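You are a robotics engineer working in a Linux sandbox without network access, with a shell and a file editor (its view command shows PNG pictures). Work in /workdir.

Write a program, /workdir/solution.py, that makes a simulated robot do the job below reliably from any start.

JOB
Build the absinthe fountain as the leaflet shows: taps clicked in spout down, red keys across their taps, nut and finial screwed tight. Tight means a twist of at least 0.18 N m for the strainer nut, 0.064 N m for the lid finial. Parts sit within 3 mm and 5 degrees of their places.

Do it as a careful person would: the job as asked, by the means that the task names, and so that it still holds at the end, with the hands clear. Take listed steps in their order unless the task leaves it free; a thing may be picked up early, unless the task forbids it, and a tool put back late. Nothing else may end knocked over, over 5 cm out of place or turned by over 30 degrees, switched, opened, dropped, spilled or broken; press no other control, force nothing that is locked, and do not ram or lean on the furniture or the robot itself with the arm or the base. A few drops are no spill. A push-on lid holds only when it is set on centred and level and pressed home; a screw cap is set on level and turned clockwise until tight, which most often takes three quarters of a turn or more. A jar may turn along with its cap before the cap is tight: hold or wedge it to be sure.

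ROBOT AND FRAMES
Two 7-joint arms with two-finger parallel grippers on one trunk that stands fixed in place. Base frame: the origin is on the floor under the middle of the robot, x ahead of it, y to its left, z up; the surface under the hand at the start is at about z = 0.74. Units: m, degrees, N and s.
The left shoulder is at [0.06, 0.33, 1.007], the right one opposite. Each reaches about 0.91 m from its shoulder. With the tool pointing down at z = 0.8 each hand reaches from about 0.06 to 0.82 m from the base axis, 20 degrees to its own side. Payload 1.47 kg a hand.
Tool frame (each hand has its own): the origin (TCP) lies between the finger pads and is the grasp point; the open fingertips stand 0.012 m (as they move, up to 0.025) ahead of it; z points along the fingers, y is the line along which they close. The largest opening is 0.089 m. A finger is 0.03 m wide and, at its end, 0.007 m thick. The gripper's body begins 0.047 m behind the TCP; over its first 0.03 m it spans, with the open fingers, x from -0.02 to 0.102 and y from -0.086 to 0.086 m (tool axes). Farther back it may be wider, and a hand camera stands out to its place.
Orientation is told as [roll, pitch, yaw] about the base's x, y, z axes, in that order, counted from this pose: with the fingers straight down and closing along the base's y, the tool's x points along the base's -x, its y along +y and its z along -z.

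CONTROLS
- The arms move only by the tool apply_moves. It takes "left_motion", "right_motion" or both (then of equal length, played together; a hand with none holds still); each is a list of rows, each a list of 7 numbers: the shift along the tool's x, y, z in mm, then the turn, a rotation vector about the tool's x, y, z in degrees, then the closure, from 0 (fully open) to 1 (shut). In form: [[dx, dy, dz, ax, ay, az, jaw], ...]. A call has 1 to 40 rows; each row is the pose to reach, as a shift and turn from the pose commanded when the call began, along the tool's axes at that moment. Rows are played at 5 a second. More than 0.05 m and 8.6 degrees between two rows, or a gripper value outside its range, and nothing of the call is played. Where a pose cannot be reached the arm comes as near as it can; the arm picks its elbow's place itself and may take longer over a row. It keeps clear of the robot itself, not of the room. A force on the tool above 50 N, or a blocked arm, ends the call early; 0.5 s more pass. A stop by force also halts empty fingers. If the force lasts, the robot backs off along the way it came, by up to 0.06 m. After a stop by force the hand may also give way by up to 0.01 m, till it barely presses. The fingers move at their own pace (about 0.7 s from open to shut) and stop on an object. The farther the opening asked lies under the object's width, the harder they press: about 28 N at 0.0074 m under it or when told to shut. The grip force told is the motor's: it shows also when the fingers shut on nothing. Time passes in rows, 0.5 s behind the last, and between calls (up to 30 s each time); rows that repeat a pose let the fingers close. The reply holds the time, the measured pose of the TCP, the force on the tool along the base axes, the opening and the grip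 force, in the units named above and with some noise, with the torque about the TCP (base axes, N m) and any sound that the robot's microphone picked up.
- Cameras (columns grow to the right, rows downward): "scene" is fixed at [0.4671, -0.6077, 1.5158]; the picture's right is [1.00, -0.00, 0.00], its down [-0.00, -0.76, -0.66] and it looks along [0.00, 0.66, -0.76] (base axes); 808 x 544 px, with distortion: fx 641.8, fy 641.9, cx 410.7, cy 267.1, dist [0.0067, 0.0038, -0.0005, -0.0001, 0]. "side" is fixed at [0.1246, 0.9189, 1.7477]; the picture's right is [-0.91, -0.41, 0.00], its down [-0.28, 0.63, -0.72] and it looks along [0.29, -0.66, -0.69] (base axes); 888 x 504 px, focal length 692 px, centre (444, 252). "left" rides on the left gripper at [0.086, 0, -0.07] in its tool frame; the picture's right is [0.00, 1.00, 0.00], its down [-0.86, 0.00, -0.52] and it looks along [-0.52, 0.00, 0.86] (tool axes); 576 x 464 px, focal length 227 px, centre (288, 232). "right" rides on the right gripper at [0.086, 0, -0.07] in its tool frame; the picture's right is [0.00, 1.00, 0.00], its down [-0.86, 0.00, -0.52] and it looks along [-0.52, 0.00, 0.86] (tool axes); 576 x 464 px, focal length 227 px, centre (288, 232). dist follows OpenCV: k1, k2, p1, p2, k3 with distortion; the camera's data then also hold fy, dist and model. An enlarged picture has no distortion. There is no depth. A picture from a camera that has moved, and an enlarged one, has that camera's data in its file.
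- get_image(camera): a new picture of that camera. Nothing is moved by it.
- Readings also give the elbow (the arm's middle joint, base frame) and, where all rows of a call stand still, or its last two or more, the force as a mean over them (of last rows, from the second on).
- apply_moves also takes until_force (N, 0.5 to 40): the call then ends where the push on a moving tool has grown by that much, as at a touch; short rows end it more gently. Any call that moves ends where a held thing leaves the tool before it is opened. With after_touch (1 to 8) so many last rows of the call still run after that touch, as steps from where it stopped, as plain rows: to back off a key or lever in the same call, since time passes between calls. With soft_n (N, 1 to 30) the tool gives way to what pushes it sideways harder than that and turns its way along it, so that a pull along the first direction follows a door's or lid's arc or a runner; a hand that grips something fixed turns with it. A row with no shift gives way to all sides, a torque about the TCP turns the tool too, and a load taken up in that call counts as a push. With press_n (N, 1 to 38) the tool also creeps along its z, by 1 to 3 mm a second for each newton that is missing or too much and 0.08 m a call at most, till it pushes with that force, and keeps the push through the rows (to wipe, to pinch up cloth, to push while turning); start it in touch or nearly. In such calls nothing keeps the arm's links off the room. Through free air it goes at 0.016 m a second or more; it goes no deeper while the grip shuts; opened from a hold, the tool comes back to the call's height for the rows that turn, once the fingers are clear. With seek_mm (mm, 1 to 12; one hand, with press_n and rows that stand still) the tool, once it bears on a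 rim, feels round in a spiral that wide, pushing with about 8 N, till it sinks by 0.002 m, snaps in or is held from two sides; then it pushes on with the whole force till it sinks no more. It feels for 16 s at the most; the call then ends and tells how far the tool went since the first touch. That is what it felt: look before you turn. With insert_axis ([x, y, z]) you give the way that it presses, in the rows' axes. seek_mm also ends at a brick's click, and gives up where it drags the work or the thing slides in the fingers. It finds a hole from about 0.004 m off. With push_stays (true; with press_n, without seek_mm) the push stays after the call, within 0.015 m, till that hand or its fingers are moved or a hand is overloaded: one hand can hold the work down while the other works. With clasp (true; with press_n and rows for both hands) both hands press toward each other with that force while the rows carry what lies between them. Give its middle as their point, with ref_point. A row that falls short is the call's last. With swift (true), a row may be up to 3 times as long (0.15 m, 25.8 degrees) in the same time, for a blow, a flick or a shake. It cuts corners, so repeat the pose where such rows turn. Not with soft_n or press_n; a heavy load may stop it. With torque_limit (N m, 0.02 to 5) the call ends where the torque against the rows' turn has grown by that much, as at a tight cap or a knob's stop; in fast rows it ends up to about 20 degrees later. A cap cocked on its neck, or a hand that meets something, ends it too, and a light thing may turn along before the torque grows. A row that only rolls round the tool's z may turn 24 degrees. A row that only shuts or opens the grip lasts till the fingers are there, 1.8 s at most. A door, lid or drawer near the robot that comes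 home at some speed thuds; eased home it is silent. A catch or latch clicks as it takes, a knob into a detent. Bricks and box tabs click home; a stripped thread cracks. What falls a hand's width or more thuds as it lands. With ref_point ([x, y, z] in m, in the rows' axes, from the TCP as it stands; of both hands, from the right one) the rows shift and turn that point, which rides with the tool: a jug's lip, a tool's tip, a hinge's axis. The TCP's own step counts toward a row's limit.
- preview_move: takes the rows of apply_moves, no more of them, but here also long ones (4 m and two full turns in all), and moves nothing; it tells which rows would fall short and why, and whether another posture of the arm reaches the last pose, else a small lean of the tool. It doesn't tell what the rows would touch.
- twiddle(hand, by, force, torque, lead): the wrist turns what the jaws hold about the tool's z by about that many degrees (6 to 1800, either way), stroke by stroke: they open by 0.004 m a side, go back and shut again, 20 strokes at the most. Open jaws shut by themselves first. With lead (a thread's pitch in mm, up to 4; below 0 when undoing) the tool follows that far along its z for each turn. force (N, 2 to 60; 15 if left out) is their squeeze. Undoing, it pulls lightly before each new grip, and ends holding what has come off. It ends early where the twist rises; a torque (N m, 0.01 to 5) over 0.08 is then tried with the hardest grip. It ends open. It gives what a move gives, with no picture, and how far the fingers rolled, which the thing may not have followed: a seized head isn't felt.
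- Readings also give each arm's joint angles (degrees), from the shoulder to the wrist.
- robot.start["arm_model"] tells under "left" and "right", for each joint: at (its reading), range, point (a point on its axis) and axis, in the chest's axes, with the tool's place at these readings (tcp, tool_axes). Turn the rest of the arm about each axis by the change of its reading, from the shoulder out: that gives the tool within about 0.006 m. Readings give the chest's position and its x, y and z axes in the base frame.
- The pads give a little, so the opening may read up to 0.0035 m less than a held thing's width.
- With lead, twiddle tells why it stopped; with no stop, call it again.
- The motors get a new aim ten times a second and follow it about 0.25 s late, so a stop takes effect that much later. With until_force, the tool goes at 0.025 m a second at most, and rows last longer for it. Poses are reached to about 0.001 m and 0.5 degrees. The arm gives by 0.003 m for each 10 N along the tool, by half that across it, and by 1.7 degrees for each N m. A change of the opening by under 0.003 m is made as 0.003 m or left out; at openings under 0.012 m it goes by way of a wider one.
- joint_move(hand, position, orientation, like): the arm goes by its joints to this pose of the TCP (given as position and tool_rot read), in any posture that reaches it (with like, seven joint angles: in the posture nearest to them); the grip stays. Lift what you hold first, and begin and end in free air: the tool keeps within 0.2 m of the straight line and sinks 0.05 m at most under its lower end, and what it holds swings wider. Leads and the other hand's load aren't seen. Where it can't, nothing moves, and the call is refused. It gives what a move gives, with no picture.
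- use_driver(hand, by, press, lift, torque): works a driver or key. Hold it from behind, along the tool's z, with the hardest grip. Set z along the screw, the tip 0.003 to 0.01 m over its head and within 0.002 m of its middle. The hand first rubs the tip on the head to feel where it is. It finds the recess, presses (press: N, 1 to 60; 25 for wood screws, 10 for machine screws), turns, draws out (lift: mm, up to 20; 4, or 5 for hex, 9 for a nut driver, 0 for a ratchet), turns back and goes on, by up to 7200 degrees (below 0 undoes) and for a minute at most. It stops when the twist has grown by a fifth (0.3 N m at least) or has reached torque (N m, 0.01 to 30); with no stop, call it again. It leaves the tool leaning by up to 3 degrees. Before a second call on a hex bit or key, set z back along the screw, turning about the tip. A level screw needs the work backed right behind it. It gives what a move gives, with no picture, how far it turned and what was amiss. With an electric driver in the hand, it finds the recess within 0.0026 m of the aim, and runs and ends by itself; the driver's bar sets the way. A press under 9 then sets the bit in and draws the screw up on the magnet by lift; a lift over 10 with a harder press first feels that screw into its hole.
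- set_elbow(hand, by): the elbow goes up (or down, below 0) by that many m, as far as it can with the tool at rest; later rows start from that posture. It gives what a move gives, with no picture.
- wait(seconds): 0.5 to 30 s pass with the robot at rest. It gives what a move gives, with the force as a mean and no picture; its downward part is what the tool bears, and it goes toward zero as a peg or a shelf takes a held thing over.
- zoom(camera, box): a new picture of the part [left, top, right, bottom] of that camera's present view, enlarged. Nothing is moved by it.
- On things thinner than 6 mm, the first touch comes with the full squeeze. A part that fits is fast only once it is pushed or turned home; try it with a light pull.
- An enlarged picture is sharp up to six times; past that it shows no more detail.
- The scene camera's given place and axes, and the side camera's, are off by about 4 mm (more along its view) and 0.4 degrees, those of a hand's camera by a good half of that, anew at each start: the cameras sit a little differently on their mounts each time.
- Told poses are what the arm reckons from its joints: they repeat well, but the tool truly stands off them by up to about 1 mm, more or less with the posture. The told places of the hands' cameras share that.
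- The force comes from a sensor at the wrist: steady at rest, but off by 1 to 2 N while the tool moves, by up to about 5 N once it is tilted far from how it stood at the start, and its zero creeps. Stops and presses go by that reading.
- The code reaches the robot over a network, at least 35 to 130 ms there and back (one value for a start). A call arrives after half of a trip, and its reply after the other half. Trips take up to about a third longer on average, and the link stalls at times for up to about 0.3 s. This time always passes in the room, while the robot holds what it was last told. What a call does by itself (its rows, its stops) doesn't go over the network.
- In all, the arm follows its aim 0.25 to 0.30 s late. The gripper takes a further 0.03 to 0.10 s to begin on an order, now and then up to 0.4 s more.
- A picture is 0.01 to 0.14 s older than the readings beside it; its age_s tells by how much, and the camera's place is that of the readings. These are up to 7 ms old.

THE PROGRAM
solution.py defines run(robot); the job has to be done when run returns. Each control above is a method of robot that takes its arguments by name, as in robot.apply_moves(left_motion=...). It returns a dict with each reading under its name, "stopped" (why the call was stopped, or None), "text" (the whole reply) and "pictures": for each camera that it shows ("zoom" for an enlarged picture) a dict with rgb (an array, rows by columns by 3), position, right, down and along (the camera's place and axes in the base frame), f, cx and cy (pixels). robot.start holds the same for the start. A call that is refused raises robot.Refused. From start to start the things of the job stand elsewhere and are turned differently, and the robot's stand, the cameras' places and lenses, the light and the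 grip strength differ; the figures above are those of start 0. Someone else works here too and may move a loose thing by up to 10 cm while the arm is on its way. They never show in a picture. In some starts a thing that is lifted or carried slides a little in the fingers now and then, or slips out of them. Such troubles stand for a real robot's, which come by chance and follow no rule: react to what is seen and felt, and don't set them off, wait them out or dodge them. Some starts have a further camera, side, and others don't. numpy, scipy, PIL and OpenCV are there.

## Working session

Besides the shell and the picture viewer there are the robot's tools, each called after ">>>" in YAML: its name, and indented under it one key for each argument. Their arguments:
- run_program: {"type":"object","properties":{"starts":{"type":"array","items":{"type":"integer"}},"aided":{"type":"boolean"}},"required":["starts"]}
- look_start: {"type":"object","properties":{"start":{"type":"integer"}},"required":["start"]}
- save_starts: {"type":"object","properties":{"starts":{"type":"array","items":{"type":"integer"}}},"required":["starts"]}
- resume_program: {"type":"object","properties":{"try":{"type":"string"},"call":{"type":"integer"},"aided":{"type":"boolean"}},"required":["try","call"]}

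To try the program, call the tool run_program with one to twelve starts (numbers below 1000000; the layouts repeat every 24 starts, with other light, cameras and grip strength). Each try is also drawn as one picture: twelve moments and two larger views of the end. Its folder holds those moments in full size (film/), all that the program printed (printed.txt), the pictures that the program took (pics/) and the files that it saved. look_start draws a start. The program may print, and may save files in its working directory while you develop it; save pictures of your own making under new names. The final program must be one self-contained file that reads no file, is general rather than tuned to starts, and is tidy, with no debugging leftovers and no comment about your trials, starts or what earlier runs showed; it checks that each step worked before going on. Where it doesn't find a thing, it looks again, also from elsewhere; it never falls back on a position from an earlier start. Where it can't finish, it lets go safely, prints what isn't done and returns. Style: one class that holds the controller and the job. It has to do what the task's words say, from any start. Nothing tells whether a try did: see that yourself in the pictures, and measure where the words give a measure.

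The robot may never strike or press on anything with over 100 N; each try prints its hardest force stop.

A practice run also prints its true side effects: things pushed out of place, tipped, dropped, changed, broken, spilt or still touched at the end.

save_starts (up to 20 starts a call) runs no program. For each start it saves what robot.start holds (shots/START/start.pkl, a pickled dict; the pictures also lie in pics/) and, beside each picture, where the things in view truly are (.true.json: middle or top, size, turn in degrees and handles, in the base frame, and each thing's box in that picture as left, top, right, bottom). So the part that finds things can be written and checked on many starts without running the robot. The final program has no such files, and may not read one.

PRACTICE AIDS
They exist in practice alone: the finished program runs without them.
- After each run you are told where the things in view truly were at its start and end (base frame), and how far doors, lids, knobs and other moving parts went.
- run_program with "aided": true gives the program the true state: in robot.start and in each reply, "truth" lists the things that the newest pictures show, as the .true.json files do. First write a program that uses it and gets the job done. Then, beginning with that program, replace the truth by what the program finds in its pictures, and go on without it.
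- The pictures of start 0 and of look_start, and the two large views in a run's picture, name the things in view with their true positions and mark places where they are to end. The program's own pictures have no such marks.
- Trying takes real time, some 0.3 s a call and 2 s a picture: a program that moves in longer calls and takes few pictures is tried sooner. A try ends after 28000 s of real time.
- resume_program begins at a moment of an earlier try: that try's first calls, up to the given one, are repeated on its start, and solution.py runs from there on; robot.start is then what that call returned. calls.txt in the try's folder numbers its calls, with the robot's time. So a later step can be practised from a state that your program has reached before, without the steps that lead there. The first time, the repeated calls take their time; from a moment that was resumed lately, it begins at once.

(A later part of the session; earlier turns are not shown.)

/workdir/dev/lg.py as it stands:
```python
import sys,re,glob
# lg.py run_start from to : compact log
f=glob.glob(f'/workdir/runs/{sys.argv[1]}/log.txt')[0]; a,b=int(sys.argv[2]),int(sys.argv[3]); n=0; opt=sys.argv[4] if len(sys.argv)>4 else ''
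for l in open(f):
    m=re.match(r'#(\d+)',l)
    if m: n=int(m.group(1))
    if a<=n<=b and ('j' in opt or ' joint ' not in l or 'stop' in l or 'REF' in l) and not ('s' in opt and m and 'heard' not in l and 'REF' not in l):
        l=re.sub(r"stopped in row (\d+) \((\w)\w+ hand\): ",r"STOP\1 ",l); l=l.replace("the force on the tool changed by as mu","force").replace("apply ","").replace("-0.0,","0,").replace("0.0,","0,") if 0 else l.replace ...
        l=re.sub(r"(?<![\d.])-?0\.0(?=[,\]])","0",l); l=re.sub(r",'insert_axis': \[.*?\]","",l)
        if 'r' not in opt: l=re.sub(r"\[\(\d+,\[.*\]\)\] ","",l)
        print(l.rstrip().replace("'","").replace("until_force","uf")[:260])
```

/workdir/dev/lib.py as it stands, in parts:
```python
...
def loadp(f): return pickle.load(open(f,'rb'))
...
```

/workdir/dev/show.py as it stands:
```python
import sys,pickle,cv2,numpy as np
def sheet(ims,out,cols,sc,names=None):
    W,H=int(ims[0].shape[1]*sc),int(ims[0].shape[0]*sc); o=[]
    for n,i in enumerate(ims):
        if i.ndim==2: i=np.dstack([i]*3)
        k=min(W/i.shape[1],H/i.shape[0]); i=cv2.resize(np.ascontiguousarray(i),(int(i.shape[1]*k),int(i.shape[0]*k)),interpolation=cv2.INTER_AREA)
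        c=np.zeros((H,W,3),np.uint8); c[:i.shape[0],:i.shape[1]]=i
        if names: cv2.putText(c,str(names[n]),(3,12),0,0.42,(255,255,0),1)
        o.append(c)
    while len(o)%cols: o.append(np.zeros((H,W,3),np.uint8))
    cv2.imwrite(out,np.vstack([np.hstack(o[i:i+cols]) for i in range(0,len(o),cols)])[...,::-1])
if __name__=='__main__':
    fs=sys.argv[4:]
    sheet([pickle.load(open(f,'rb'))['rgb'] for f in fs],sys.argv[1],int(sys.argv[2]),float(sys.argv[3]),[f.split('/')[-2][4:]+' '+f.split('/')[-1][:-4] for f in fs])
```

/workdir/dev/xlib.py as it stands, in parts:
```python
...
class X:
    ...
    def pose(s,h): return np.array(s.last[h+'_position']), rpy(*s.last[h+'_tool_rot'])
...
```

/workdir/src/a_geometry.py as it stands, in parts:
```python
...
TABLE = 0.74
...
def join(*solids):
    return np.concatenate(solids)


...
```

```bash
cd /workdir; python3 dev/lg.py 061_start14 571 660 | cut -c1-170 | head -60; cat dev/t10.py | head -30; cat dev/sh.py
```

```text
== take tap at [ 0.715 -0.231  0.749] w=29.7 right lean 0 cost 1.7 -> right lean 0 cost 1.9 STOPOVER
#576 978.3  r p=[360.1,-480.3,1119.8] r=[0.1,9.7,160.1] F=[-0.2,0.1,-0.2] M=[-0.02,-0.06,-0.01] w=50.0
   m0581_43_tap q=0.56/240 d=[-1.2,0.2,0.2] r=[0,0,0]
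   m0581_44_tap q=0.36/240 d=[-6.9,-2.0,0.2] r=[0,0,-6.6]
#582 986.4  r p=[714.5,-220.4,822.3] r=[0.2,0.2,-70.7] F=[0,0,0.1] M=[0,-0.04,-0.01] w=50.0
#583 987.6  r p=[714.6,-220.2,822.3] r=[0.2,0.2,-70.7] F=[0.1,-0.2,-0.2] M=[0.03,-0.01,0] w=44.0
#584 990.2 {uf: 6} r p=[714.5,-220.9,775.0] r=[0.2,0.1,-70.7] F=[0,0,-0.2] M=[-0.01,-0.02,0] w=44.0
#585 991.6 {uf: 6} r p=[714.3,-220.6,767.3] r=[0.2,0.1,-70.7] F=[-0.1,-0.1,-0.1] M=[0.01,-0.04,-0.01] w=44.0
#586 992.8  r p=[714.2,-220.7,767.3] r=[0.2,0.2,-70.7] F=[-0.3,0,0] M=[-0.01,-0.03,0] w=30.0
#587 994.9  r p=[714.2,-220.3,812.7] r=[0.2,0.2,-70.7] F=[-0.1,-0.2,-0.8] M=[0.02,-0.03,-0.01] w=30.0
   route left spread 0 None 5s
   route left spread 12 2 2s
   m0598_45_tap q=0.70/448 d=[0.8,0,-0.7] r=[0.6,0.4,-0.4]
#599 1018.2 {uf: 5} r p=[742.8,-208.8,776.2] r=[0.5,0.6,150.6] F=[-0.2,-0.1,-0.2] M=[0.01,-0.04,0] w=30.0
#600 1021.2 {uf: 3} r p=[743.0,-208.7,767.5] r=[0.5,0.6,150.6] F=[-0.1,-0.2,0.3] M=[0.01,-0.02,-0.01] w=30.0 STOP12 force
#601 1022.4  r p=[743.0,-208.7,767.5] r=[0.5,0.6,150.6] F=[-0.1,-0.1,0] M=[0,-0.03,0] w=44.5
#602 1024.5  r p=[742.1,-208.1,827.5] r=[0.5,0.6,150.6] F=[-0.1,-0.1,-0.1] M=[0,-0.03,0] w=44.5
   route left spread 0 None 4s
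   route left spread 12 3 2s
== take tap at [ 0.737 -0.201  0.75 ] w=29.7 right lean 0 cost 2.0 -> right lean 0 cost 2.0 STOPOVER
#610 1047.7  r p=[359.7,-480.0,1119.7] r=[-0.2,10.1,159.9] F=[-0.2,-0.2,-0.3] M=[0.02,-0.06,0.01] w=50.5
   m0615_46_tap q=0.61/243 d=[0,-0.2,0.1] r=[0,0,0]
#616 1054.0  r p=[743.3,-209.6,821.9] r=[0,0.1,150.0] F=[-0.1,-0.2,0] M=[0.02,-0.04,0] w=50.5
#617 1055.1  r p=[743.9,-209.4,820.7] r=[0,0.1,149.9] F=[-0.3,-0.1,-0.1] M=[0.02,-0.06,0] w=44.5
#618 1057.7 {uf: 6} r p=[744.1,-209.3,773.9] r=[0,0.1,149.9] F=[-0.1,-0.1,-0.2] M=[0.01,-0.04,0] w=44.5
#619 1059.1 {uf: 6} r p=[743.9,-209.3,766.1] r=[0,0,149.9] F=[-0.2,-0.3,-0.2] M=[0.04,-0.05,0] w=44.5
#620 1060.5  r p=[744.0,-209.2,766.6] r=[0,0.1,149.9] F=[-0.1,0,-0.2] M=[0.02,-0.07,0.01] w=29.5
#621 1062.7  r p=[743.9,-209.2,811.7] r=[0,0.1,149.9] F=[-0.3,-0.1,-0.6] M=[0.02,-0.06,0] w=29.5
   m0630_47_tap q=0.73/315 d=[0.6,-0.6,-1.7] r=[-1.4,0.2,-0.1]
#631 1080.1 {uf: 5} r p=[744.6,-210.8,775.6] r=[0.6,0.9,-59.9] F=[-0.3,-0.1,-0.8] M=[0.02,-0.06,0] w=29.5
#632 1083.2 {uf: 3} r p=[745.1,-210.9,766.8] r=[0.6,0.8,-59.9] F=[-0.1,-0.4,0.1] M=[0.05,-0.07,0] w=29.5 STOP12 force
#633 1084.3  r p=[745.1,-210.9,766.8] r=[0.7,0.8,-59.9] F=[-0.2,-0.3,-0.1] M=[0.05,-0.05,0] w=44.0
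#634 1086.5  r p=[744.7,-212.4,827.1] r=[0.7,0.8,-59.9] F=[-0.2,-0.3,-0.5] M=[0.04,-0.04,-0.01] w=44.0
== take tap at [ 0.747 -0.222  0.75 ] w=29.7 right lean 0 cost 2.0 -> right lean 0 cost 2.0 STOPOVER
#641 1105.5  r p=[359.7,-480.1,1119.7] r=[0.1,10.1,160.2] F=[-0.2,-0.1,-0.4] M=[0.02,-0.06,-0.01] w=50.0
   m0646_48_tap q=0.55/240 d=[-0.4,0.4,0.1] r=[0,0,-0.4]
#647 1113.6  r p=[745.8,-212.6,822.6] r=[-0.1,-0.1,-60.1] F=[0.1,-0.3,0.2] M=[0.04,-0.03,-0.01] w=50.0
#648 1115.6  r p=[745.0,-211.0,821.1] r=[-0.1,0,-60.4] F=[-0.2,-0.2,-0.2] M=[0.03,-0.05,-0.01] w=44.0
#649 1118.2 {uf: 6} r p=[745.2,-211.1,774.6] r=[-0.1,0,-60.4] F=[-0.1,0,-0.2] M=[0,-0.05,-0.01] w=44.0
#650 1119.5 {uf: 6} r p=[744.9,-211.1,765.5] r=[-0.2,0,-60.4] F=[-0.2,-0.1,-0.2] M=[0.02,-0.05,-0.01] w=44.0
#651 1120.9  r p=[745.2,-211.1,767.0] r=[-0.1,-0.1,-60.4] F=[-0.3,-0.3,0] M=[0.01,-0.06,-0.01] w=30.0
#652 1123.1  r p=[745.3,-211.2,812.0] r=[-0.1,0,-60.4] F=[-0.1,-0.1,-0.8] M=[0.01,-0.05,-0.01] w=30.0
   route left spread 0 None 4s
   route left spread 12 2 2s
   m0661_49_tap q=0.69/403 d=[-0.1,-0.3,-1.7] r=[-0.3,0.4,-0.4]
from lib import *
import copy,time
def mk(f):
    st=loadp(glob.glob('/workdir/runs/'+f+'*')[0])[1]
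    b=FountainBuilder.__new__(FountainBuilder); b.__dict__.update(st); b.reading={}; b.doubt=0
    for h in HANDS:
        q=follow(h,pose((0.36, 0.48 * SIDE[h], 1.12), rot(2, 180 + 20 * SIDE[h]) @ rot(1, 10) @ DOWN)[None,None])[1][0,0]
        b.reading[h+'_joint angles']=q; b.reading[h+'_grip_width']=0.0887
    return b
lean=lambda T: round(angle(T[:3,2],-Z))
if __name__=='__main__':
  for f in sys.argv[1:]:
    b=mk(f); t=time.time(); c=b.foot.pose[:3,3]
    try:
        left=90; o=''
        while left:
            P=next(filter(None,(b.plan_sweep(s) for s in range(left,0,-30))),None)
            if not P: o+='NONE'; break
            p,v=P.push,P.pivot; o+=f'[{P.sweep} push {p.hand} lean {lean(p.tool)} at {heading(p.tool[:3,3]-c):.0f}; pivot {lean(v.tool)} {P.ahead}]'; left-=P.sweep
            b.relocate(b.foot,about(c,4-P.sweep)@b.foot.pose)
    except Setback as e: o=str(e)
    print(f,c.round(2),o,f'{time.time()-t:.0f}s',[(round(heading(k.pose[:3,3]-c)),len(b.any_seatings(k,[k.seat]))) for k in b.all('key')],flush=True)
import sys,glob,cv2,numpy as np
# sh.py width cols files...
W=int(sys.argv[1]); cols=int(sys.argv[2]); fs=[f for a in sys.argv[3:] for f in sorted(glob.glob(a))]
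o=[]
for f in fs:
    i=cv2.imread(f); i=cv2.resize(i,(W,int(i.shape[0]*W/i.shape[1])),interpolation=cv2.INTER_AREA)
    cv2.putText(i,f.split('/')[-2][:3]+'/'+f.split('/')[-2][9:]+' '+f.split('/')[-1][:-4],(3,14),0,0.5,(0,255,255),1); o.append(i)
H=max(i.shape[0] for i in o); o=[np.pad(i,((0,H-i.shape[0]),(0,0),(0,0))) for i in o]
while len(o)%cols: o.append(np.zeros_like(o[0]))
cv2.imwrite('/workdir/tmp/s.png',np.vstack([np.hstack(o[i:i+cols]) for i in range(0,len(o),cols)]))
```

```bash
cd /workdir; for r in 14 15 16 17 18 19; do echo "--- $r"; grep -B3 "inspect hub" runs/061_start$r/log.txt | grep "m0\|inspect" | cut -c1-200; grep "inspect tap\|met something" runs/061_start$r/log.txt | head -7| cut -c1-100; done; grep -h "inspect hub" runs/05[2-8]*/log.txt
```

```text
--- 14
   m0186_13_foot q=0.64/319 d=[-1.3,0.0,-2.4] r=[0.0,0.0,-0.2] q=0.79/850 d=[-0.1,0.1,-0.7] r=[0.1,-0.3,-0.3]
   inspect hub [-1.3 -0.3  2.5] [-0.2  0.2 -0.2]
== #259 425s SETBACK the left hand met something before it could grip
   inspect tap [-0.5  0.2 -0.2] [-0.2 -0.  -0.1]
   inspect tap [-0.7 -0.1 -0.5] [ 0.1 -0.3 -0.1]
   inspect tap [-0.8  0.2  0.3] [-0.4 -0.2  0.1]
--- 15
   m0190_13_foot q=0.49/310 d=[-0.3,0.6,-0.1] r=[0.0,0.0,-0.1] q=0.78/835 d=[-0.8,0.2,-0.9] r=[-0.0,-0.2,0.1]
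   inspect hub [ 0.4  0.3 -0.3] [ 0.  -0.1  0.3]
   inspect tap [-2.   0.4 -0.6] [-0.3  0.1  0.1]
   inspect tap [-1.1  0.6 -0.1] [ 0.  -0.   0.2]
   inspect tap [-1.8 -0.1  0.3] [-0.8  0.2 -0.3]
   inspect tap [-0.7 -0.1 -0.1] [-0.  -0.3  0.2]
--- 16
   m0181_13_foot q=0.52/339 d=[-0.2,0.0,-1.7] r=[0.0,0.0,0.1] q=0.82/857 d=[0.1,0.3,-0.1] r=[0.0,-0.4,0.1]
   inspect hub [-0.8 -0.4  2.5] [-0.1  0.2  0.1]
   inspect tap [-1.1 -0.9 -0.3] [ 0.1 -0.7  0.4]
   inspect tap [-0.3 -0.3  0.1] [ 0.  -0.1  0.3]
   inspect tap [-0.2  0.2 -0.1] [-0.2 -0.1 -0.2]
   inspect tap [-0.7  0.2  0.1] [-0.8 -0.1  0. ]
== #1132 2188s SETBACK the right hand met something before it could grip
--- 17
   m0185_13_foot q=0.50/290 d=[-2.4,-1.0,-1.9] r=[0.0,0.0,-0.1] q=0.79/832 d=[-0.5,-0.1,-0.4] r=[0.0,0.0,0.0]
   inspect hub [-1.9 -0.7  2.1] [-0.  -0.1 -0.1]
   inspect tap [-0.8 -1.  -0.6] [ 0.2 -0.5  0.5]
   inspect tap [-0.8 -0.7 -0. ] [0.1 0.  0.3]
== #487 820s SETBACK the right hand met something before it could grip
   inspect tap [-2.  -0.9  0.6] [0.2 0.1 0.3]
   inspect tap [-0.8  0.3  0.3] [-0.6 -0.2 -0.2]
--- 18
   m0236_13_foot q=0.68/270 d=[0.2,0.5,0.2] r=[0.0,0.0,0.0] q=0.78/829 d=[-0.2,0.8,-0.5] r=[-0.1,0.2,-0.3]
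   inspect hub [-0.1 -0.1 -0.1] [-0.2 -0.  -0.3]
   inspect tap [-1.6 -0.1 -0.2] [ 0.2 -0.1  0. ]
   inspect tap [-3.8 -0.6  4.8] [ 0.1 -0.1 -0. ]
   inspect tap [-1.  -0.5 -0.1] [0.2 0.1 0.1]
== #478 822s SETBACK the right hand met something before it could grip
   inspect tap [-0.9 -0.1 -0.2] [ 0.1 -0.1  0.1]
   inspect tap [-0.4  0.2 -0.3] [-0.1 -0.2 -0.1]
--- 19
   m0282_22_foot q=0.66/289 d=[0.6,-0.5,-2.1] r=[0.0,0.0,0.0] q=0.77/815 d=[0.3,-0.5,0.0] r=[-0.2,-0.3,0.1]
   inspect hub [-0.   0.1  2.8] [0.2 0.2 0.2]
   inspect tap [-0.6 -0.7 -0. ] [ 0.3 -0.1  0.8]
   inspect tap [-0.6  0.3  0.2] [ 0.   0.1 -0.1]
   inspect tap [-0.5 -0.2  0.1] [ 0.   0.  -0.2]
   inspect tap [-0.9 -0.6  0.1] [ 0.4 -0.5 -0.1]
   inspect hub [ 0.3  0.1 -1.2] [-0.   0.5  3.2]
   inspect hub [0.2 1.2 1. ] [-0.3  0.1  3.1]
   inspect hub [-0.7 -0.2  0.6] [ 0.  -0.3  0.3]
   inspect hub [ 0.2 -0.2  1.9] [-0.2  0.1  0.1]
   inspect hub [0.7 0.8 2.9] [-0.1  0.1 -0.5]
   inspect hub [-0.3 -0.   3.2] [ 0.2  0.4 -0.2]
   inspect hub [0.7 0.2 1.8] [ 0.2 -0.1 -0.4]
   inspect hub [ 0.3 -0.  -0.3] [0.1 0.  0. ]
   inspect hub [-0.1  0.4  0.4] [ 0.1  0.1 -0.1]
   inspect hub [0.6 0.2 2.9] [ 0.1 -0.1 -0.2]
   inspect hub [-0.5 -0.7  1.3] [-0.2  0.4 -0.4]
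   inspect hub [-0.5 -0.2  2.3] [ 0.1 -0.5  0.1]
   inspect hub [-0.2 -0.3  0.6] [-0.3  0.1  0. ]
   inspect hub [-0.5 -0.1  2.5] [-0.  -0.1 -0.2]
   inspect hub [-1.2  0.3  1.9] [ 0.1 -0.2  0.1]
   inspect hub [ 0.2 -0.   0.6] [ 0.   0.1 -0.2]
   inspect hub [ 1.2  1.  -0.4] [-0.1  0.  -0. ]
   inspect hub [ 0.7  0.5 -0.9] [0.5 0.1 0.6]
   inspect hub [ 0.1 -0.9  2.5] [0.1 0.1 0. ]
   inspect hub [ 0.1 -0.7  2. ] [ 0.1 -0.6 -0.9]
   inspect hub [-0.4  0.4  2.4] [ 0.1  0.2 -0.3]
   inspect hub [-1.2  0.6  1.9] [-0.   0.1  0.4]
   inspect hub [-1.   0.   2.5] [-0.1 -0.4  0.3]
   inspect hub [ 0.8 -0.1 -0.9] [ 0.3  0.  -0.3]
   inspect hub [-0.5 -1.5  2.2] [-0.1  0.4 -0.6]
   inspect hub [-0.3  0.3  2.4] [ 0.4 -0.1 -0.1]
```

```bash
cd /workdir/dev; cat lib.py | head -30; cat > t14.py <<'E'
from lib import *
for r in sorted(glob.glob('/workdir/runs/061_*')+glob.glob('/workdir/runs/056_*')):
    o=[]
    for f in sorted(glob.glob(r+'/s0*.pkl')+glob.glob(r+'/s1*.pkl'))[1:22]:
        st=loadp(f)[1]; ft=[t for t in st['things'] if t.kind=='foot']
        if ft: o.append(f"{f.split('_')[-1][:3]}{(ft[0].pose[2,3]-TABLE)*1000:+.1f}")
    print(r[-11:],' '.join(o))
E
python3 t14.py; cd ..; for a in "17 470 490" "18 462 481" "16 1120 1134"; do set -- $a; python3 dev/lg.py 061_start$1 $2 $3 | cut -c1-150; echo; done
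```

```text
import glob,pickle,json,sys
sys.path.insert(0,'/workdir/dev')
from show import sheet
open('/workdir/tmp/all.py','w').write(''.join(open(f).read() for f in sorted(glob.glob('/workdir/src/*.py')))); exec(compile(open('/workdir/tmp/all.py').read(),'/workdir/tmp/all.py','exec'))
def loadp(f): return pickle.load(open(f,'rb'))
def toolof(P,h):
    L=P['read']; return pose(L[h+'_position'],Rotation.from_euler('xyz',L[h+'_tool_rot'],degrees=True).as_matrix()@DOWN)
def camof(P): return pose(P['position'],np.stack([P['right'],P['down'],P['along']],1))
def proj(P,pts,C=None):
    C=camof(P) if C is None else C
    p=(pts-C[:3,3])@C[:3,:3]; return p[...,:2]/p[...,2:]*P['f']+[P['cx'],P['cy']]
def draw(P,solids,C=None,sc=1,gain=1,col=(0,255,0),im=None,sp=1*MM):
    C=camof(P) if C is None else C
    if im is None: im=cv2.resize((255*(P['rgb']/255.)**(1/gain)).astype(np.uint8),None,fx=sc,fy=sc,interpolation=cv2.INTER_CUBIC)
    p,t=edges(solids,C[:3,3],sp); p=p[(p-C[:3,3])@C[:3,2]>0.01]
    for u,v in proj(P,p,C)*sc:
        if 0<=u<im.shape[1] and 0<=v<im.shape[0]: im[int(v),int(u)]=col
    return im
NONE=np.zeros(0,SOLID)
def drawv(v,P,solids,sc=1,gain=1.3,col=(0,255,0),im=None,sp=1*MM,block=None):
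    if im is None: im=cv2.resize((255*(P['rgb']/255.)**(1/gain)).astype(np.uint8),None,fx=sc,fy=sc,interpolation=cv2.INTER_CUBIC)
    p,t=edges(solids,v.eye,sp); p=p[(p-v.eye)@v.camera[:3,2]>0.01]
    p=p[~hidden(v.blockers if block is None else block,v.eye,p,0.3*MM)]
    for u,w in (project(v,p)+0.5)*sc:
        if 0<=u<im.shape[1] and 0<=w<im.shape[0]: im[int(w),int(u)]=col
    return im
CAL0={'left':np.array([-0.61,-1.97,-2.69]),'right':np.array([3.69,-0.21,-4.07])}
def oldview(P,h,w=None,cal=CAL0):
    C=camof(P); T=C@np.linalg.inv(CAMERA); C=T@shift(*-cal[h])@CAMERA
    return make_view(P,C,NONE if w is None else moved(T,gripper(w)[:12]))
056_start10 sle-1.7 hub-1.7 tap-2.6 tap-4.2 tap-0.6 tap-0.5 key-0.5 key-0.9 key+0.3 key-0.6 key+0.4 sea-0.7 bow-3.1 nut-2.1 nut-2.5 lid-0.5 fin-1.8 fin-1.3 key-0.6 key-2.3 key-2.4
056_start11 sle-1.9 hub+0.0 tap-3.7 tap-2.9 tap-3.6 tap-2.4 key-1.0 key+0.2 key+0.4 key+0.0 key-1.2 sea+0.7 bow-3.7 nut-4.2 nut-4.2 nut-4.1 nut-2.6 lid-4.8 fin-1.2 fin-1.2 fin-0.3
056_start12 sle-2.5 hub+0.2 tap-4.1 tap-5.1 tap-1.7 tap-2.6 key-1.6 key-2.9 key-0.3 key-1.3 key+1.5 sea-0.0 bow-2.5 bow-2.5 nut-2.1 nut-3.5 nut-2.2 lid-3.6 fin-2.6 fin-0.5 key-2.9
/056_start9 sle-2.8 hub-0.7 tap-3.1 tap-3.3 tap-1.6 tap-1.6 key-2.7 key-2.7 key-1.1 key-1.6 key-0.9 key+1.0 key+2.2 sea+1.2 bow-4.5 bow-5.7 bow-5.9 bow-5.8 bow-2.3 nut-1.6 nut-3.2
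061_start14 sle-1.5 hub-0.8 tap-4.4 tap-5.3 tap-5.3 tap-1.2 tap-2.8 tap-3.3 tap-1.1 tap-1.1 tap-0.6 tap-0.6 tap-0.5 tap-0.5 tap-0.7 tap-0.7 tap-0.3 tap-0.3 tap-0.4 tap-0.4 tap-0.3
061_start15 sle-1.9 hub-0.6 tap-1.0 tap-3.4 tap+0.1 tap-3.1 key+1.1 key-0.9 key+0.3 key-0.2 key+1.2 sea+1.1 bow-0.9 nut-2.2 nut-2.2 nut-3.8 nut-3.7 lid-0.6 fin-1.7 fin+0.2 key+0.1
061_start16 sle-1.8 hub-0.5 tap-4.2 tap-3.4 tap-1.0 tap-0.9 key-1.2 key-2.3 key-0.4 key-0.5 key+0.9 sea+1.2 bow-4.1 bow-5.9 nut-0.2 nut-0.2 nut+0.5 nut-0.5 lid-3.5 fin-2.9 fin-2.9
061_start17 sle-1.7 hub-0.8 tap-4.0 tap-4.5 tap-1.5 tap-1.2 tap-0.7 tap-0.8 tap-3.4 tap-1.1 key-0.6 key-1.1 key+0.4 key+1.0 key+1.5 sea+0.6 bow-1.5 nut-4.1 nut-3.7 lid-0.4 fin-1.8
061_start18 sle-2.4 hub-1.6 tap-2.4 tap-4.0 tap-5.1 tap-4.7 tap-4.7 tap-2.1 tap-1.1 key-0.9 key-0.9 key-1.1 key+0.9 key+0.5 key-0.1 sea-1.2 bow-3.9 nut-2.0 nut-1.9 lid-4.1 fin-2.1
061_start19 sle-2.0 hub+0.0 tap-3.8 tap-3.1 tap-3.5 tap-2.2 key-3.0 key-1.1 key-1.4 key+0.5 key+0.5 key+0.6 key+0.6 key-0.5 key-0.5 key-0.3 key-0.3 key-1.5 key-1.5 key-0.1 key-0.1
   m0472_35_tap q=0.73/471 d=[-1.0,1.6,-0.1] r=[0,0,0] q=0.60/361 d=[0,0.1,-0.3] r=[0.1,0.4,-0.3]
   m0472_36_tap q=0.73/472 d=[0.1,1.4,-0.2] r=[0,0,0] q=0.55/391 d=[1.5,0,12.5] r=[-0.1,0.1,-0.6]
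   m0472_37_tap q=0.73/471 d=[-0.8,1.6,-0.3] r=[0,0,0] q=0.60/377 d=[0.4,0,25.7] r=[0.4,0.6,-0.2]
#473 796.3  l p=[615.9,158.6,907.0] r=[0.2,-9.9,-87.8] F=[-0.4,0,-0.4] M=[0.04,-0.03,0.04] w=5.9
#474 798.3 {uf: 3} l p=[616.1,145.8,906.9] r=[0.2,-10.0,-87.9] F=[-0.4,0.1,-0.1] M=[0,-0.03,0.03] w=5.9
#475 799.7  r p=[544.2,27.8,939.0] r=[58.3,-14.3,-50.0] F=[-0.6,0.6,0.5] M=[-0.08,0.07,-0.09] w=50.5
   m0479_38_foot q=0.64/178 d=[3.0,-1.4,-4.2] r=[0,0,0]
#480 806.6  r p=[583.6,28.8,979.4] r=[0.2,40.1,-163.0] F=[0.2,-0.1,0.7] M=[0,0.11,0.01] w=50.5
#481 807.7  r p=[583.6,28.9,978.4] r=[0.2,40.1,-163.0] F=[0.2,0.1,0.9] M=[-0.02,0.13,0] w=20.5
#482 810.3 {uf: 6} r p=[612.7,37.6,941.7] r=[0.2,40.1,-163.0] F=[0.2,0.3,0.6] M=[-0.04,0.1,-0.01] w=20.5
#483 812.1 {uf: 6} r p=[617.0,38.8,939.0] r=[0.1,40.2,-163.1] F=[0.1,0.8,2.2] M=[0.05,0.07,0.01] w=20.8 STOP4 forcec
#484 813.1  r p=[616.4,38.6,939.1] r=[0.1,40.2,-163.1] F=[0.7,1.0,3.1] M=[0.02,0.05,-0.04] w=20.8
#485 815.3  r p=[579.2,27.4,983.5] r=[0.2,40.1,-163.1] F=[0,0.2,0.5] M=[-0.02,0.06,-0.02] w=20.5
#486 817.7 {uf: 4} l p=[615.8,160.2,907.3] r=[0.2,-9.9,-87.8] F=[-0.4,0.1,-0.3] M=[0.02,-0.02,0.04] w=5.9
#487 819.9  l p=[616.0,158.9,941.8] r=[0.2,-9.9,-87.8] F=[-0.4,0,-0.5] M=[0.03,-0.02,0.02] w=5.9
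== #487 820s SETBACK the right hand met something before it could grip
== step tap at call 487 clock 819.9 real 1200 cpu 214

#462 795.9  l p=[618.1,207.0,903.0] r=[0,0.4,92.1] F=[-0.4,0.7,-0.6] M=[-0.08,-0.05,-0.01] w=6.0
#463 797.5 {uf: 3} l p=[618.9,203.7,903.5] r=[0,0.5,92.1] F=[-0.3,0.4,-0.1] M=[-0.05,-0.04,-0.01] w=6.0 STOP5 forcech
#464 798.5  l p=[617.6,206.7,903.0] r=[0,0.4,92.2] F=[0.1,0.5,-0.1] M=[-0.05,0.01,-0.01] w=6.0
#465 800.1 {uf: 3} l p=[617.5,198.2,903.2] r=[0,0.5,92.2] F=[-0.2,0.7,0.2] M=[-0.11,-0.07,0.02] w=6.0
#466 801.6  r p=[544.1,76.9,935.2] r=[58.4,-14.2,-50.1] F=[0.8,-1.3,-0.7] M=[0.15,-0.02,0.17] w=49.5
   m0470_30_foot q=0.66/67 d=[2.7,0,0.2] r=[0,0,0]
#471 808.0  r p=[568.0,73.0,960.6] r=[0.1,60.1,-162.8] F=[0.8,-1.0,-0.6] M=[0.1,-0.01,0.13] w=49.5
#472 809.4  r p=[567.9,73.1,960.7] r=[0.1,60.1,-162.8] F=[0.8,-1.0,-0.5] M=[0.1,0,0.13] w=20.7
#473 812.1 {uf: 6} r p=[606.6,85.3,937.0] r=[0.1,60.1,-162.7] F=[0.5,-0.9,-0.5] M=[0.1,-0.02,0.11] w=20.7
#474 813.9 {uf: 6} r p=[612.2,88.1,935.7] r=[0.1,60.2,-162.8] F=[1.4,-0.7,1.6] M=[0.11,-0.06,0.09] w=20.7 STOP4 forcec
#475 814.9  r p=[611.7,87.4,935.6] r=[-0.1,60.3,-162.9] F=[2.2,0.1,2.1] M=[0.16,-0.06,0.12] w=20.7
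#476 817.1  r p=[562.0,71.4,963.7] r=[0,60.1,-162.9] F=[1.0,-1.1,-0.7] M=[0.12,-0.02,0.14] w=20.7
#477 819.5 {uf: 4} l p=[617.4,211.2,903.4] r=[0.2,0,92.2] F=[0,0.8,-0.7] M=[-0.09,0,-0.01] w=6.0
#478 821.7  l p=[617.2,211.6,938.9] r=[0.1,0,92.2] F=[-0.4,1.0,-0.8] M=[-0.13,-0.05,0] w=6.0
== #478 822s SETBACK the right hand met something before it could grip
== step tap at call 478 clock 821.7 real 1312 cpu 340

== take finial at [ 0.441 -0.274  0.758] w=23 right lean 20 cost 2.0 -> right lean 80 cost 1.9
#1123 2173.7  r p=[359.8,-480.0,1119.7] r=[0,10.2,160.0] F=[1.5,-0.4,0.8] M=[0.03,0.26,0.05] w=49.9
   m1128_87_finial q=0.85/186 d=[-2.5,-3.3,-5.5] r=[0,0,-13.8]
   m1128_88_finial q=0.27/113 d=[-2.6,-0.8,0] r=[0,0,-3.8]
   m1128_89_finial q=0.28/85 d=[-1.4,-2.3,0] r=[0,0,0]
#1129 2182.4  r p=[472.2,-286.5,816.8] r=[0.2,20.1,-23.4] F=[1.7,-0.5,0.1] M=[0.03,0.26,0.05] w=49.9
#1130 2183.6  r p=[472.2,-286.7,816.9] r=[0.2,20.1,-23.4] F=[1.4,-0.2,0] M=[0.01,0.23,0.06] w=36.8
#1131 2186.2 {uf: 6} r p=[457.5,-279.7,772.7] r=[0.2,20.2,-23.4] F=[1.3,-0.6,-0.6] M=[0.08,0.23,0.04] w=36.8
#1132 2188.0 {uf: 6} r p=[456.7,-279.6,768.1] r=[0,19.9,-23.5] F=[1.4,-0.3,0.1] M=[-0.01,0.22,0.07] w=36.8 STOP4 forcec
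== #1132 2188s SETBACK the right hand met something before it could grip
#1133 2189.0  r p=[456.6,-279.5,768.1] r=[0,19.9,-23.5] F=[1.3,-0.6,0.2] M=[0.04,0.21,0.04] w=36.8
#1134 2191.2  r p=[475.2,-288.4,825.2] r=[0.1,19.9,-23.5] F=[1.0,-0.7,-0.5] M=[0.09,0.2,0.02] w=36.8
== step finial at call 1134 clock 2191.2 real 3273 cpu 588
```

```bash
cd /workdir; python3 dev/sh.py 1100 1 runs/061_start14/m0186_13_foot.jpg runs/061_start17/m0479_38_foot.jpg; python3 -c "
import cv2;print(cv2.imread('/workdir/tmp/s.png').shape)"
```

```text
(1772, 1100, 3)
```

View /workdir/tmp/s.png

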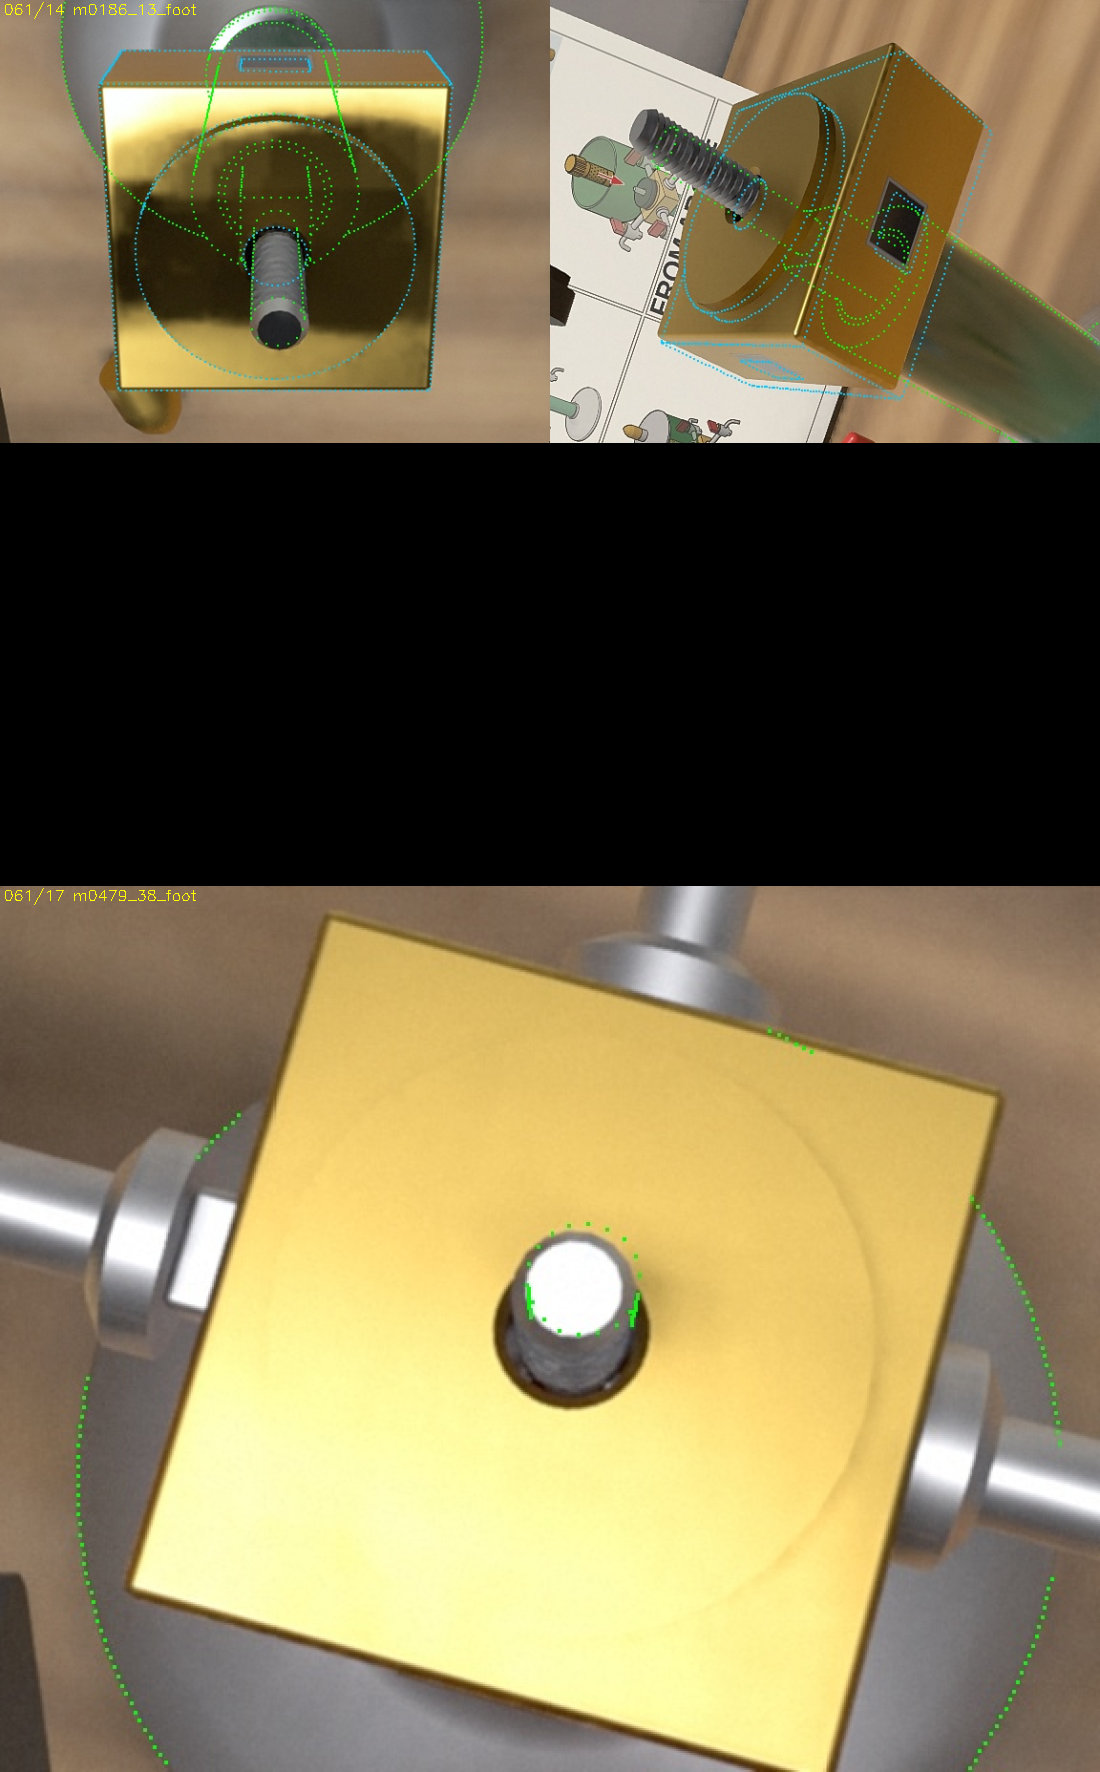

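```bash
cd /workdir; grep -n "^==" runs/061_start18/log.txt | sed -n '/step bowl/,$p' | cut -c1-150 | head -50; grep -n "heard" runs/061_start18/log.txt | cut -c1-60,150-400 | head -20
```

```text
862:== step bowl at call 966 clock 1700.4 real 2462 cpu 541
869:== take bowl at [0.72  0.285 0.738] w=5.5 left lean 0 cost 1.2 -> left lean 0 cost 0.7 
896:== #1006 1772s the bowl sits: 1.0 mm, 0.3 degrees
897:== step nut at call 1006 clock 1771.7 real 2565 cpu 561
902:== take nut at [ 0.534 -0.201  0.752] w=22 right lean 12 cost 1.5 -> left lean 20 cost 1.0 RELAY
933:== take nut at [0.456 0.088 0.958] w=25.6 held -> left lean 20 cost 1.0 
954:== step nut at call 1068 clock 1911.0 real 2773 cpu 597
958:== turning left lean 0 arc 60..-60 cost 4.2
1068:== #1163 2099s the nut is tight at 0.40 N m
1075:== #1171 2110s the nut sits: 1.5 mm, 1.2 degrees
1088:== step lid at call 1181 clock 2131.0 real 3269 cpu 664
1094:== take lid at [0.56  0.257 0.739] w=22 left lean 10 cost 1.5 -> left lean 10 cost 0.8 
1125:== #1224 2231s the lid sits: 1.8 mm, 0.1 degrees
1126:== step finial at call 1224 clock 2230.7 real 3377 cpu 679
1131:== take finial at [ 0.57  -0.092  0.754] w=23 right lean 20 cost 1.8 -> right lean 80 cost 2.2 
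1161:== step finial at call 1261 clock 2297.8 real 3482 cpu 686
1166:== turning left lean 10 arc 70..-50 cost 4.5
1264:== #1354 2452s the finial is tight at 0.11 N m
1273:== #1364 2466s the finial sits: 0.2 mm, 0.1 degrees
1287:== step key at call 1375 clock 2490.2 real 3997 cpu 750
1300:== #1389 2541s the key is off its seat: 0.7 mm, 9.1 degrees
1325:== #1415 2585s the key sits: 0.3 mm, 0.4 degrees
1326:== step key at call 1415 clock 2585.1 real 4083 cpu 759
1340:== #1430 2612s the key is off its seat: 0.5 mm, 5.7 degrees
1365:== #1456 2656s the key sits: 0.4 mm, 1.0 degrees
1366:== step key at call 1456 clock 2656.2 real 4148 cpu 768
1379:== #1470 2680s the key is off its seat: 0.3 mm, 7.2 degrees
1385:== #1475 2690s SETBACK no hand can get at the key
1386:== step key at call 1475 clock 2689.7 real 4179 cpu 776
1412:== step key at call 1509 clock 2761.5 real 4323 cpu 866
1424:== #1523 2813s SETBACK the key isn't seen in its place
1425:== step key at call 1523 clock 2813.2 real 4361 cpu 870
1454:== step key at call 1560 clock 2891.8 real 4471 cpu 926
1467:== #1574 2942s the key is off its seat: 0.3 mm, 7.2 degrees
1473:== #1579 2954s SETBACK no hand can get at the key
1474:== step key at call 1579 clock 2953.7 real 4520 cpu 934
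1502:== step key at call 1615 clock 3029.0 real 4657 cpu 1019
1515:== #1629 3081s the key is off its seat: 0.8 mm, 7.2 degrees
1521:== #1634 3091s SETBACK no hand can get at the key
1522:== step key at call 1634 clock 3091.1 real 4708 cpu 1026
1550:== step key at call 1670 clock 3168.6 real 4849 cpu 1110
1563:== #1684 3220s the key is off its seat: 0.3 mm, 7.1 degrees
1569:== #1689 3233s SETBACK no hand can get at the key
1570:== step key at call 1689 clock 3232.6 real 4903 cpu 1117
1598:== step key at call 1725 clock 3312.4 real 5035 cpu 1186
1610:== #1738 3364s the key is off its seat: 0.6 mm, 6.9 degrees
1616:== #1743 3376s SETBACK no hand can get at the key
1617:== step key at call 1743 clock 3376.0 real 5081 cpu 1193
1646:== step key at call 1780 clock 3452.4 real 5193 cpu 1250
1659:== #1794 3504s the key is off its seat: 0.4 mm, 7.1 degrees
266:#317 561.5 apply [(2,[0.1,1.3,-0.0,0.0,0.0,0.0,1.0]),(2,7,-0.4] M=[0.14,0.03,-0.01] w=7.2 | r p=[622.1,-10.5,904.2] r=[0.1,1.8,90.4] F=[-0.9,-18.3,-0.5] M=[-0.26,0.07,0.04] w=6.0  heard: snap
329:#385 671.8 apply [(2,[-1.6,0.7,-0.1,0.0,0.0,-0.0,1.0]),(1,-0.3,-1.9] M=[-0.07,-0.43,-0.01] w=6.0 | r p=[617.2,77.7,929.4] r=[0.8,-80.1,76.1] F=[-16.5,-5.3,3.3] M=[0.09,-0.13,0.01] w=7.2  heard: snap
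456:#519 889.0 apply [(2,[1.5,-0.3,-1.2,0.0,0.0,0.0,1.0]),(21.4,0.4] M=[-0.15,0.29,0.01] w=6.0 | r p=[622.7,80.6,936.7] r=[0.4,59.7,-73.3] F=[9.1,1.2,-0.7] M=[0.21,-0.05,-0.3] w=7.2  heard: snap
558:#634 1122.9 apply [(2,[-1.5,-0.1,-0.6,0.0,0.0,0.0,1.0]),25.7,-1.5] M=[0.42,-0.03,-0.04] w=6.0 | r p=[613.3,88.6,939.5] r=[1.0,49.7,-165.8] F=[-0.9,-22.3,0.4] M=[0.04,0.02,0.03] w=7.2  heard: snap
945:#1060 1895.8 apply [(11,[-7.8,-0.0,20.6,0.0,-0.0,0.0,1.0.19,-0.11,-0.07] w=26.1 stopped in row 7 (left hand): the force on the tool changed by as much heard: thud
```

View /workdir/runs/061_start18/film.png

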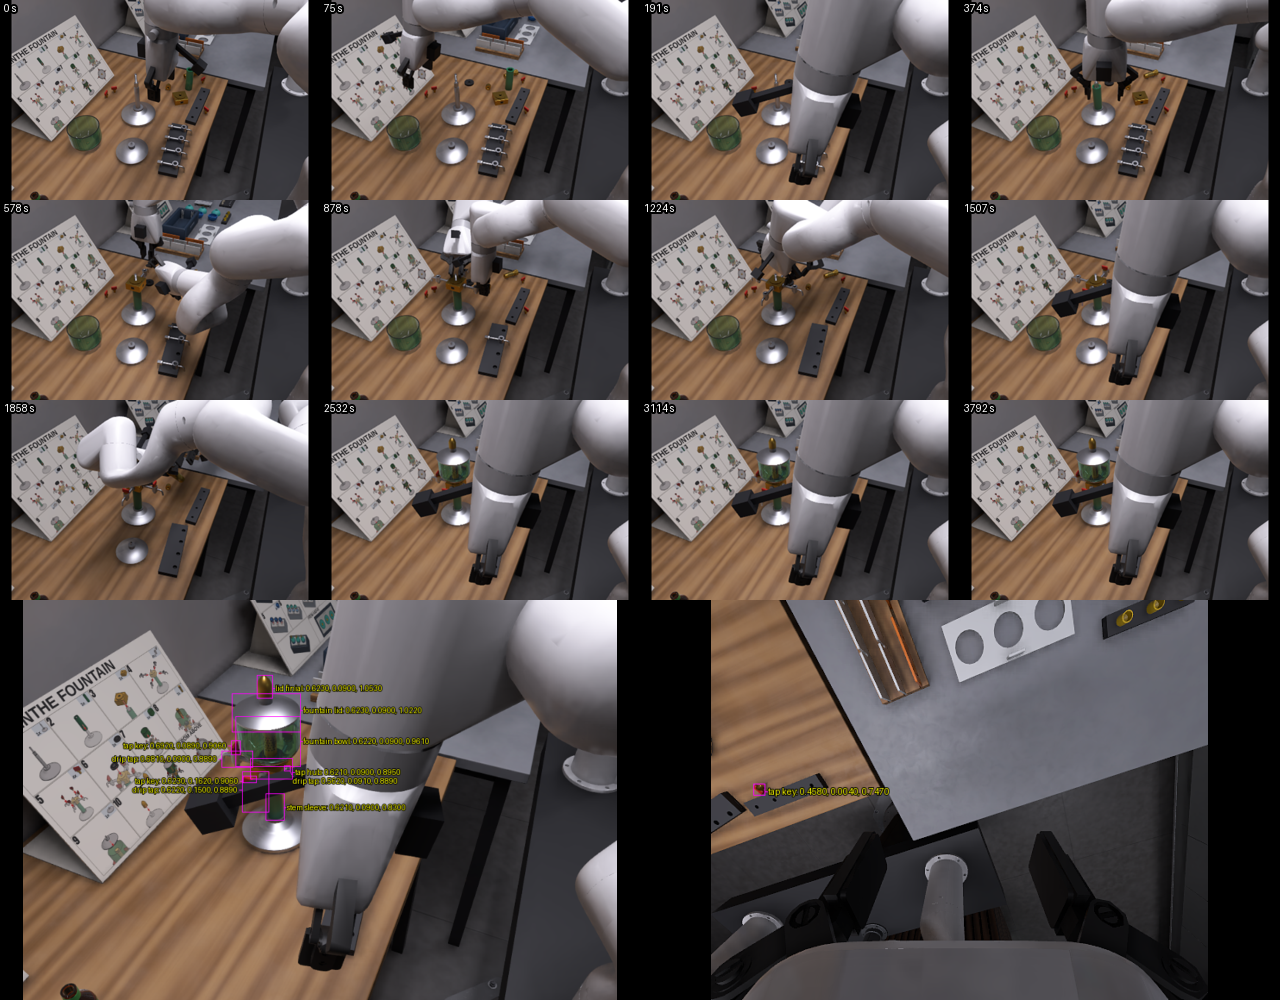

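```bash
cd /workdir; python3 dev/lg.py 061_start18 1040 1070 | cut -c1-210; sed -n 945p runs/061_start18/log.txt; grep -c thud runs/0[56]*/log.txt | grep -v ":0"
```

```text
== take nut at [0.456 0.088 0.958] w=25.6 held -> left lean 20 cost 1.0
#1046 1873.5 {uf: 4} l p=[617.5,93.2,1011.4] r=[0.2,19.9,150.1] F=[0,0.7,-0.2] M=[-0.09,0.03,-0.05] w=26.1
#1051 1882.7  r p=[634.1,3.0,1011.4] r=[-37.7,3.7,167.8] F=[-0.2,-0.6,0.4] M=[0.06,-0.01,-0.01] w=88.8
   m1058_80_nut q=0.58/474 d=[-1.2,0,0.1] r=[0,0,0.6] q=0.70/329 d=[-0.5,0.5,-2.3] r=[0.4,0.6,0.4]
#1059 1893.8  l p=[615.9,92.7,1012.5] r=[0.1,20.6,150.1] F=[0.9,0.9,-0.2] M=[-0.12,0.16,-0.09] w=26.1
#1060 1895.8 {uf: 4} l p=[617.9,92.2,1000.7] r=[0.1,20.9,150.1] F=[4.5,-0.8,-2.8] M=[-0.19,-0.11,-0.07] w=26.1 STOP7 forcech heard: thud
#1063 1902.2 {press_n: 4} l p=[617.9,92.2,1000.7] r=[0.1,20.9,150.1] F=[1.9,0.1,4.4] M=[-0.07,0.13,-0.06] w=26.1
#1064 1903.8 {press_n: 4} l p=[619.1,93.3,1000.7] r=[0,21.1,120.2] F=[2.3,0.2,3.2] M=[-0.35,0.06,-0.02] w=26.1
#1065 1905.0 {uf: 4} l p=[619.0,93.4,1000.7] r=[0,21.1,120.2] F=[4.7,-0.7,-0.1] M=[-0.18,0.08,-0.06] w=26.1 STOP3 forcech
#1066 1906.3 {uf: 4} l p=[619.1,93.4,1000.8] r=[0,20.8,120.3] F=[4.4,-0.3,-0.3] M=[-0.16,0.13,-0.06] w=26.1 STOP4 forcech
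#1067 1908.0  l p=[619.2,93.4,1000.7] r=[0.1,20.8,120.3] F=[0.2,1.0,0.2] M=[-0.13,0.05,-0.05] w=40.5
#1068 1911.0  l p=[607.2,112.5,1055.9] r=[0.1,20.8,120.3] F=[0.3,0.8,0.9] M=[-0.07,0.07,-0.05] w=40.5
== step nut at call 1068 clock 1911.0 real 2773 cpu 597
#1060 1895.8 apply [(11,[-7.8,-0.0,20.6,0.0,-0.0,0.0,1.0])] {'until_force': 4} l p=[617.9,92.2,1000.7] r=[0.1,20.9,150.1] F=[4.5,-0.8,-2.8] M=[-0.19,-0.11,-0.07] w=26.1 stopped in row 7 (left hand): the force on the tool changed by as much heard: thud
runs/054_start6/log.txt:1
runs/054_start7/log.txt:1
runs/058_start54/log.txt:1
runs/061_start18/log.txt:1
```

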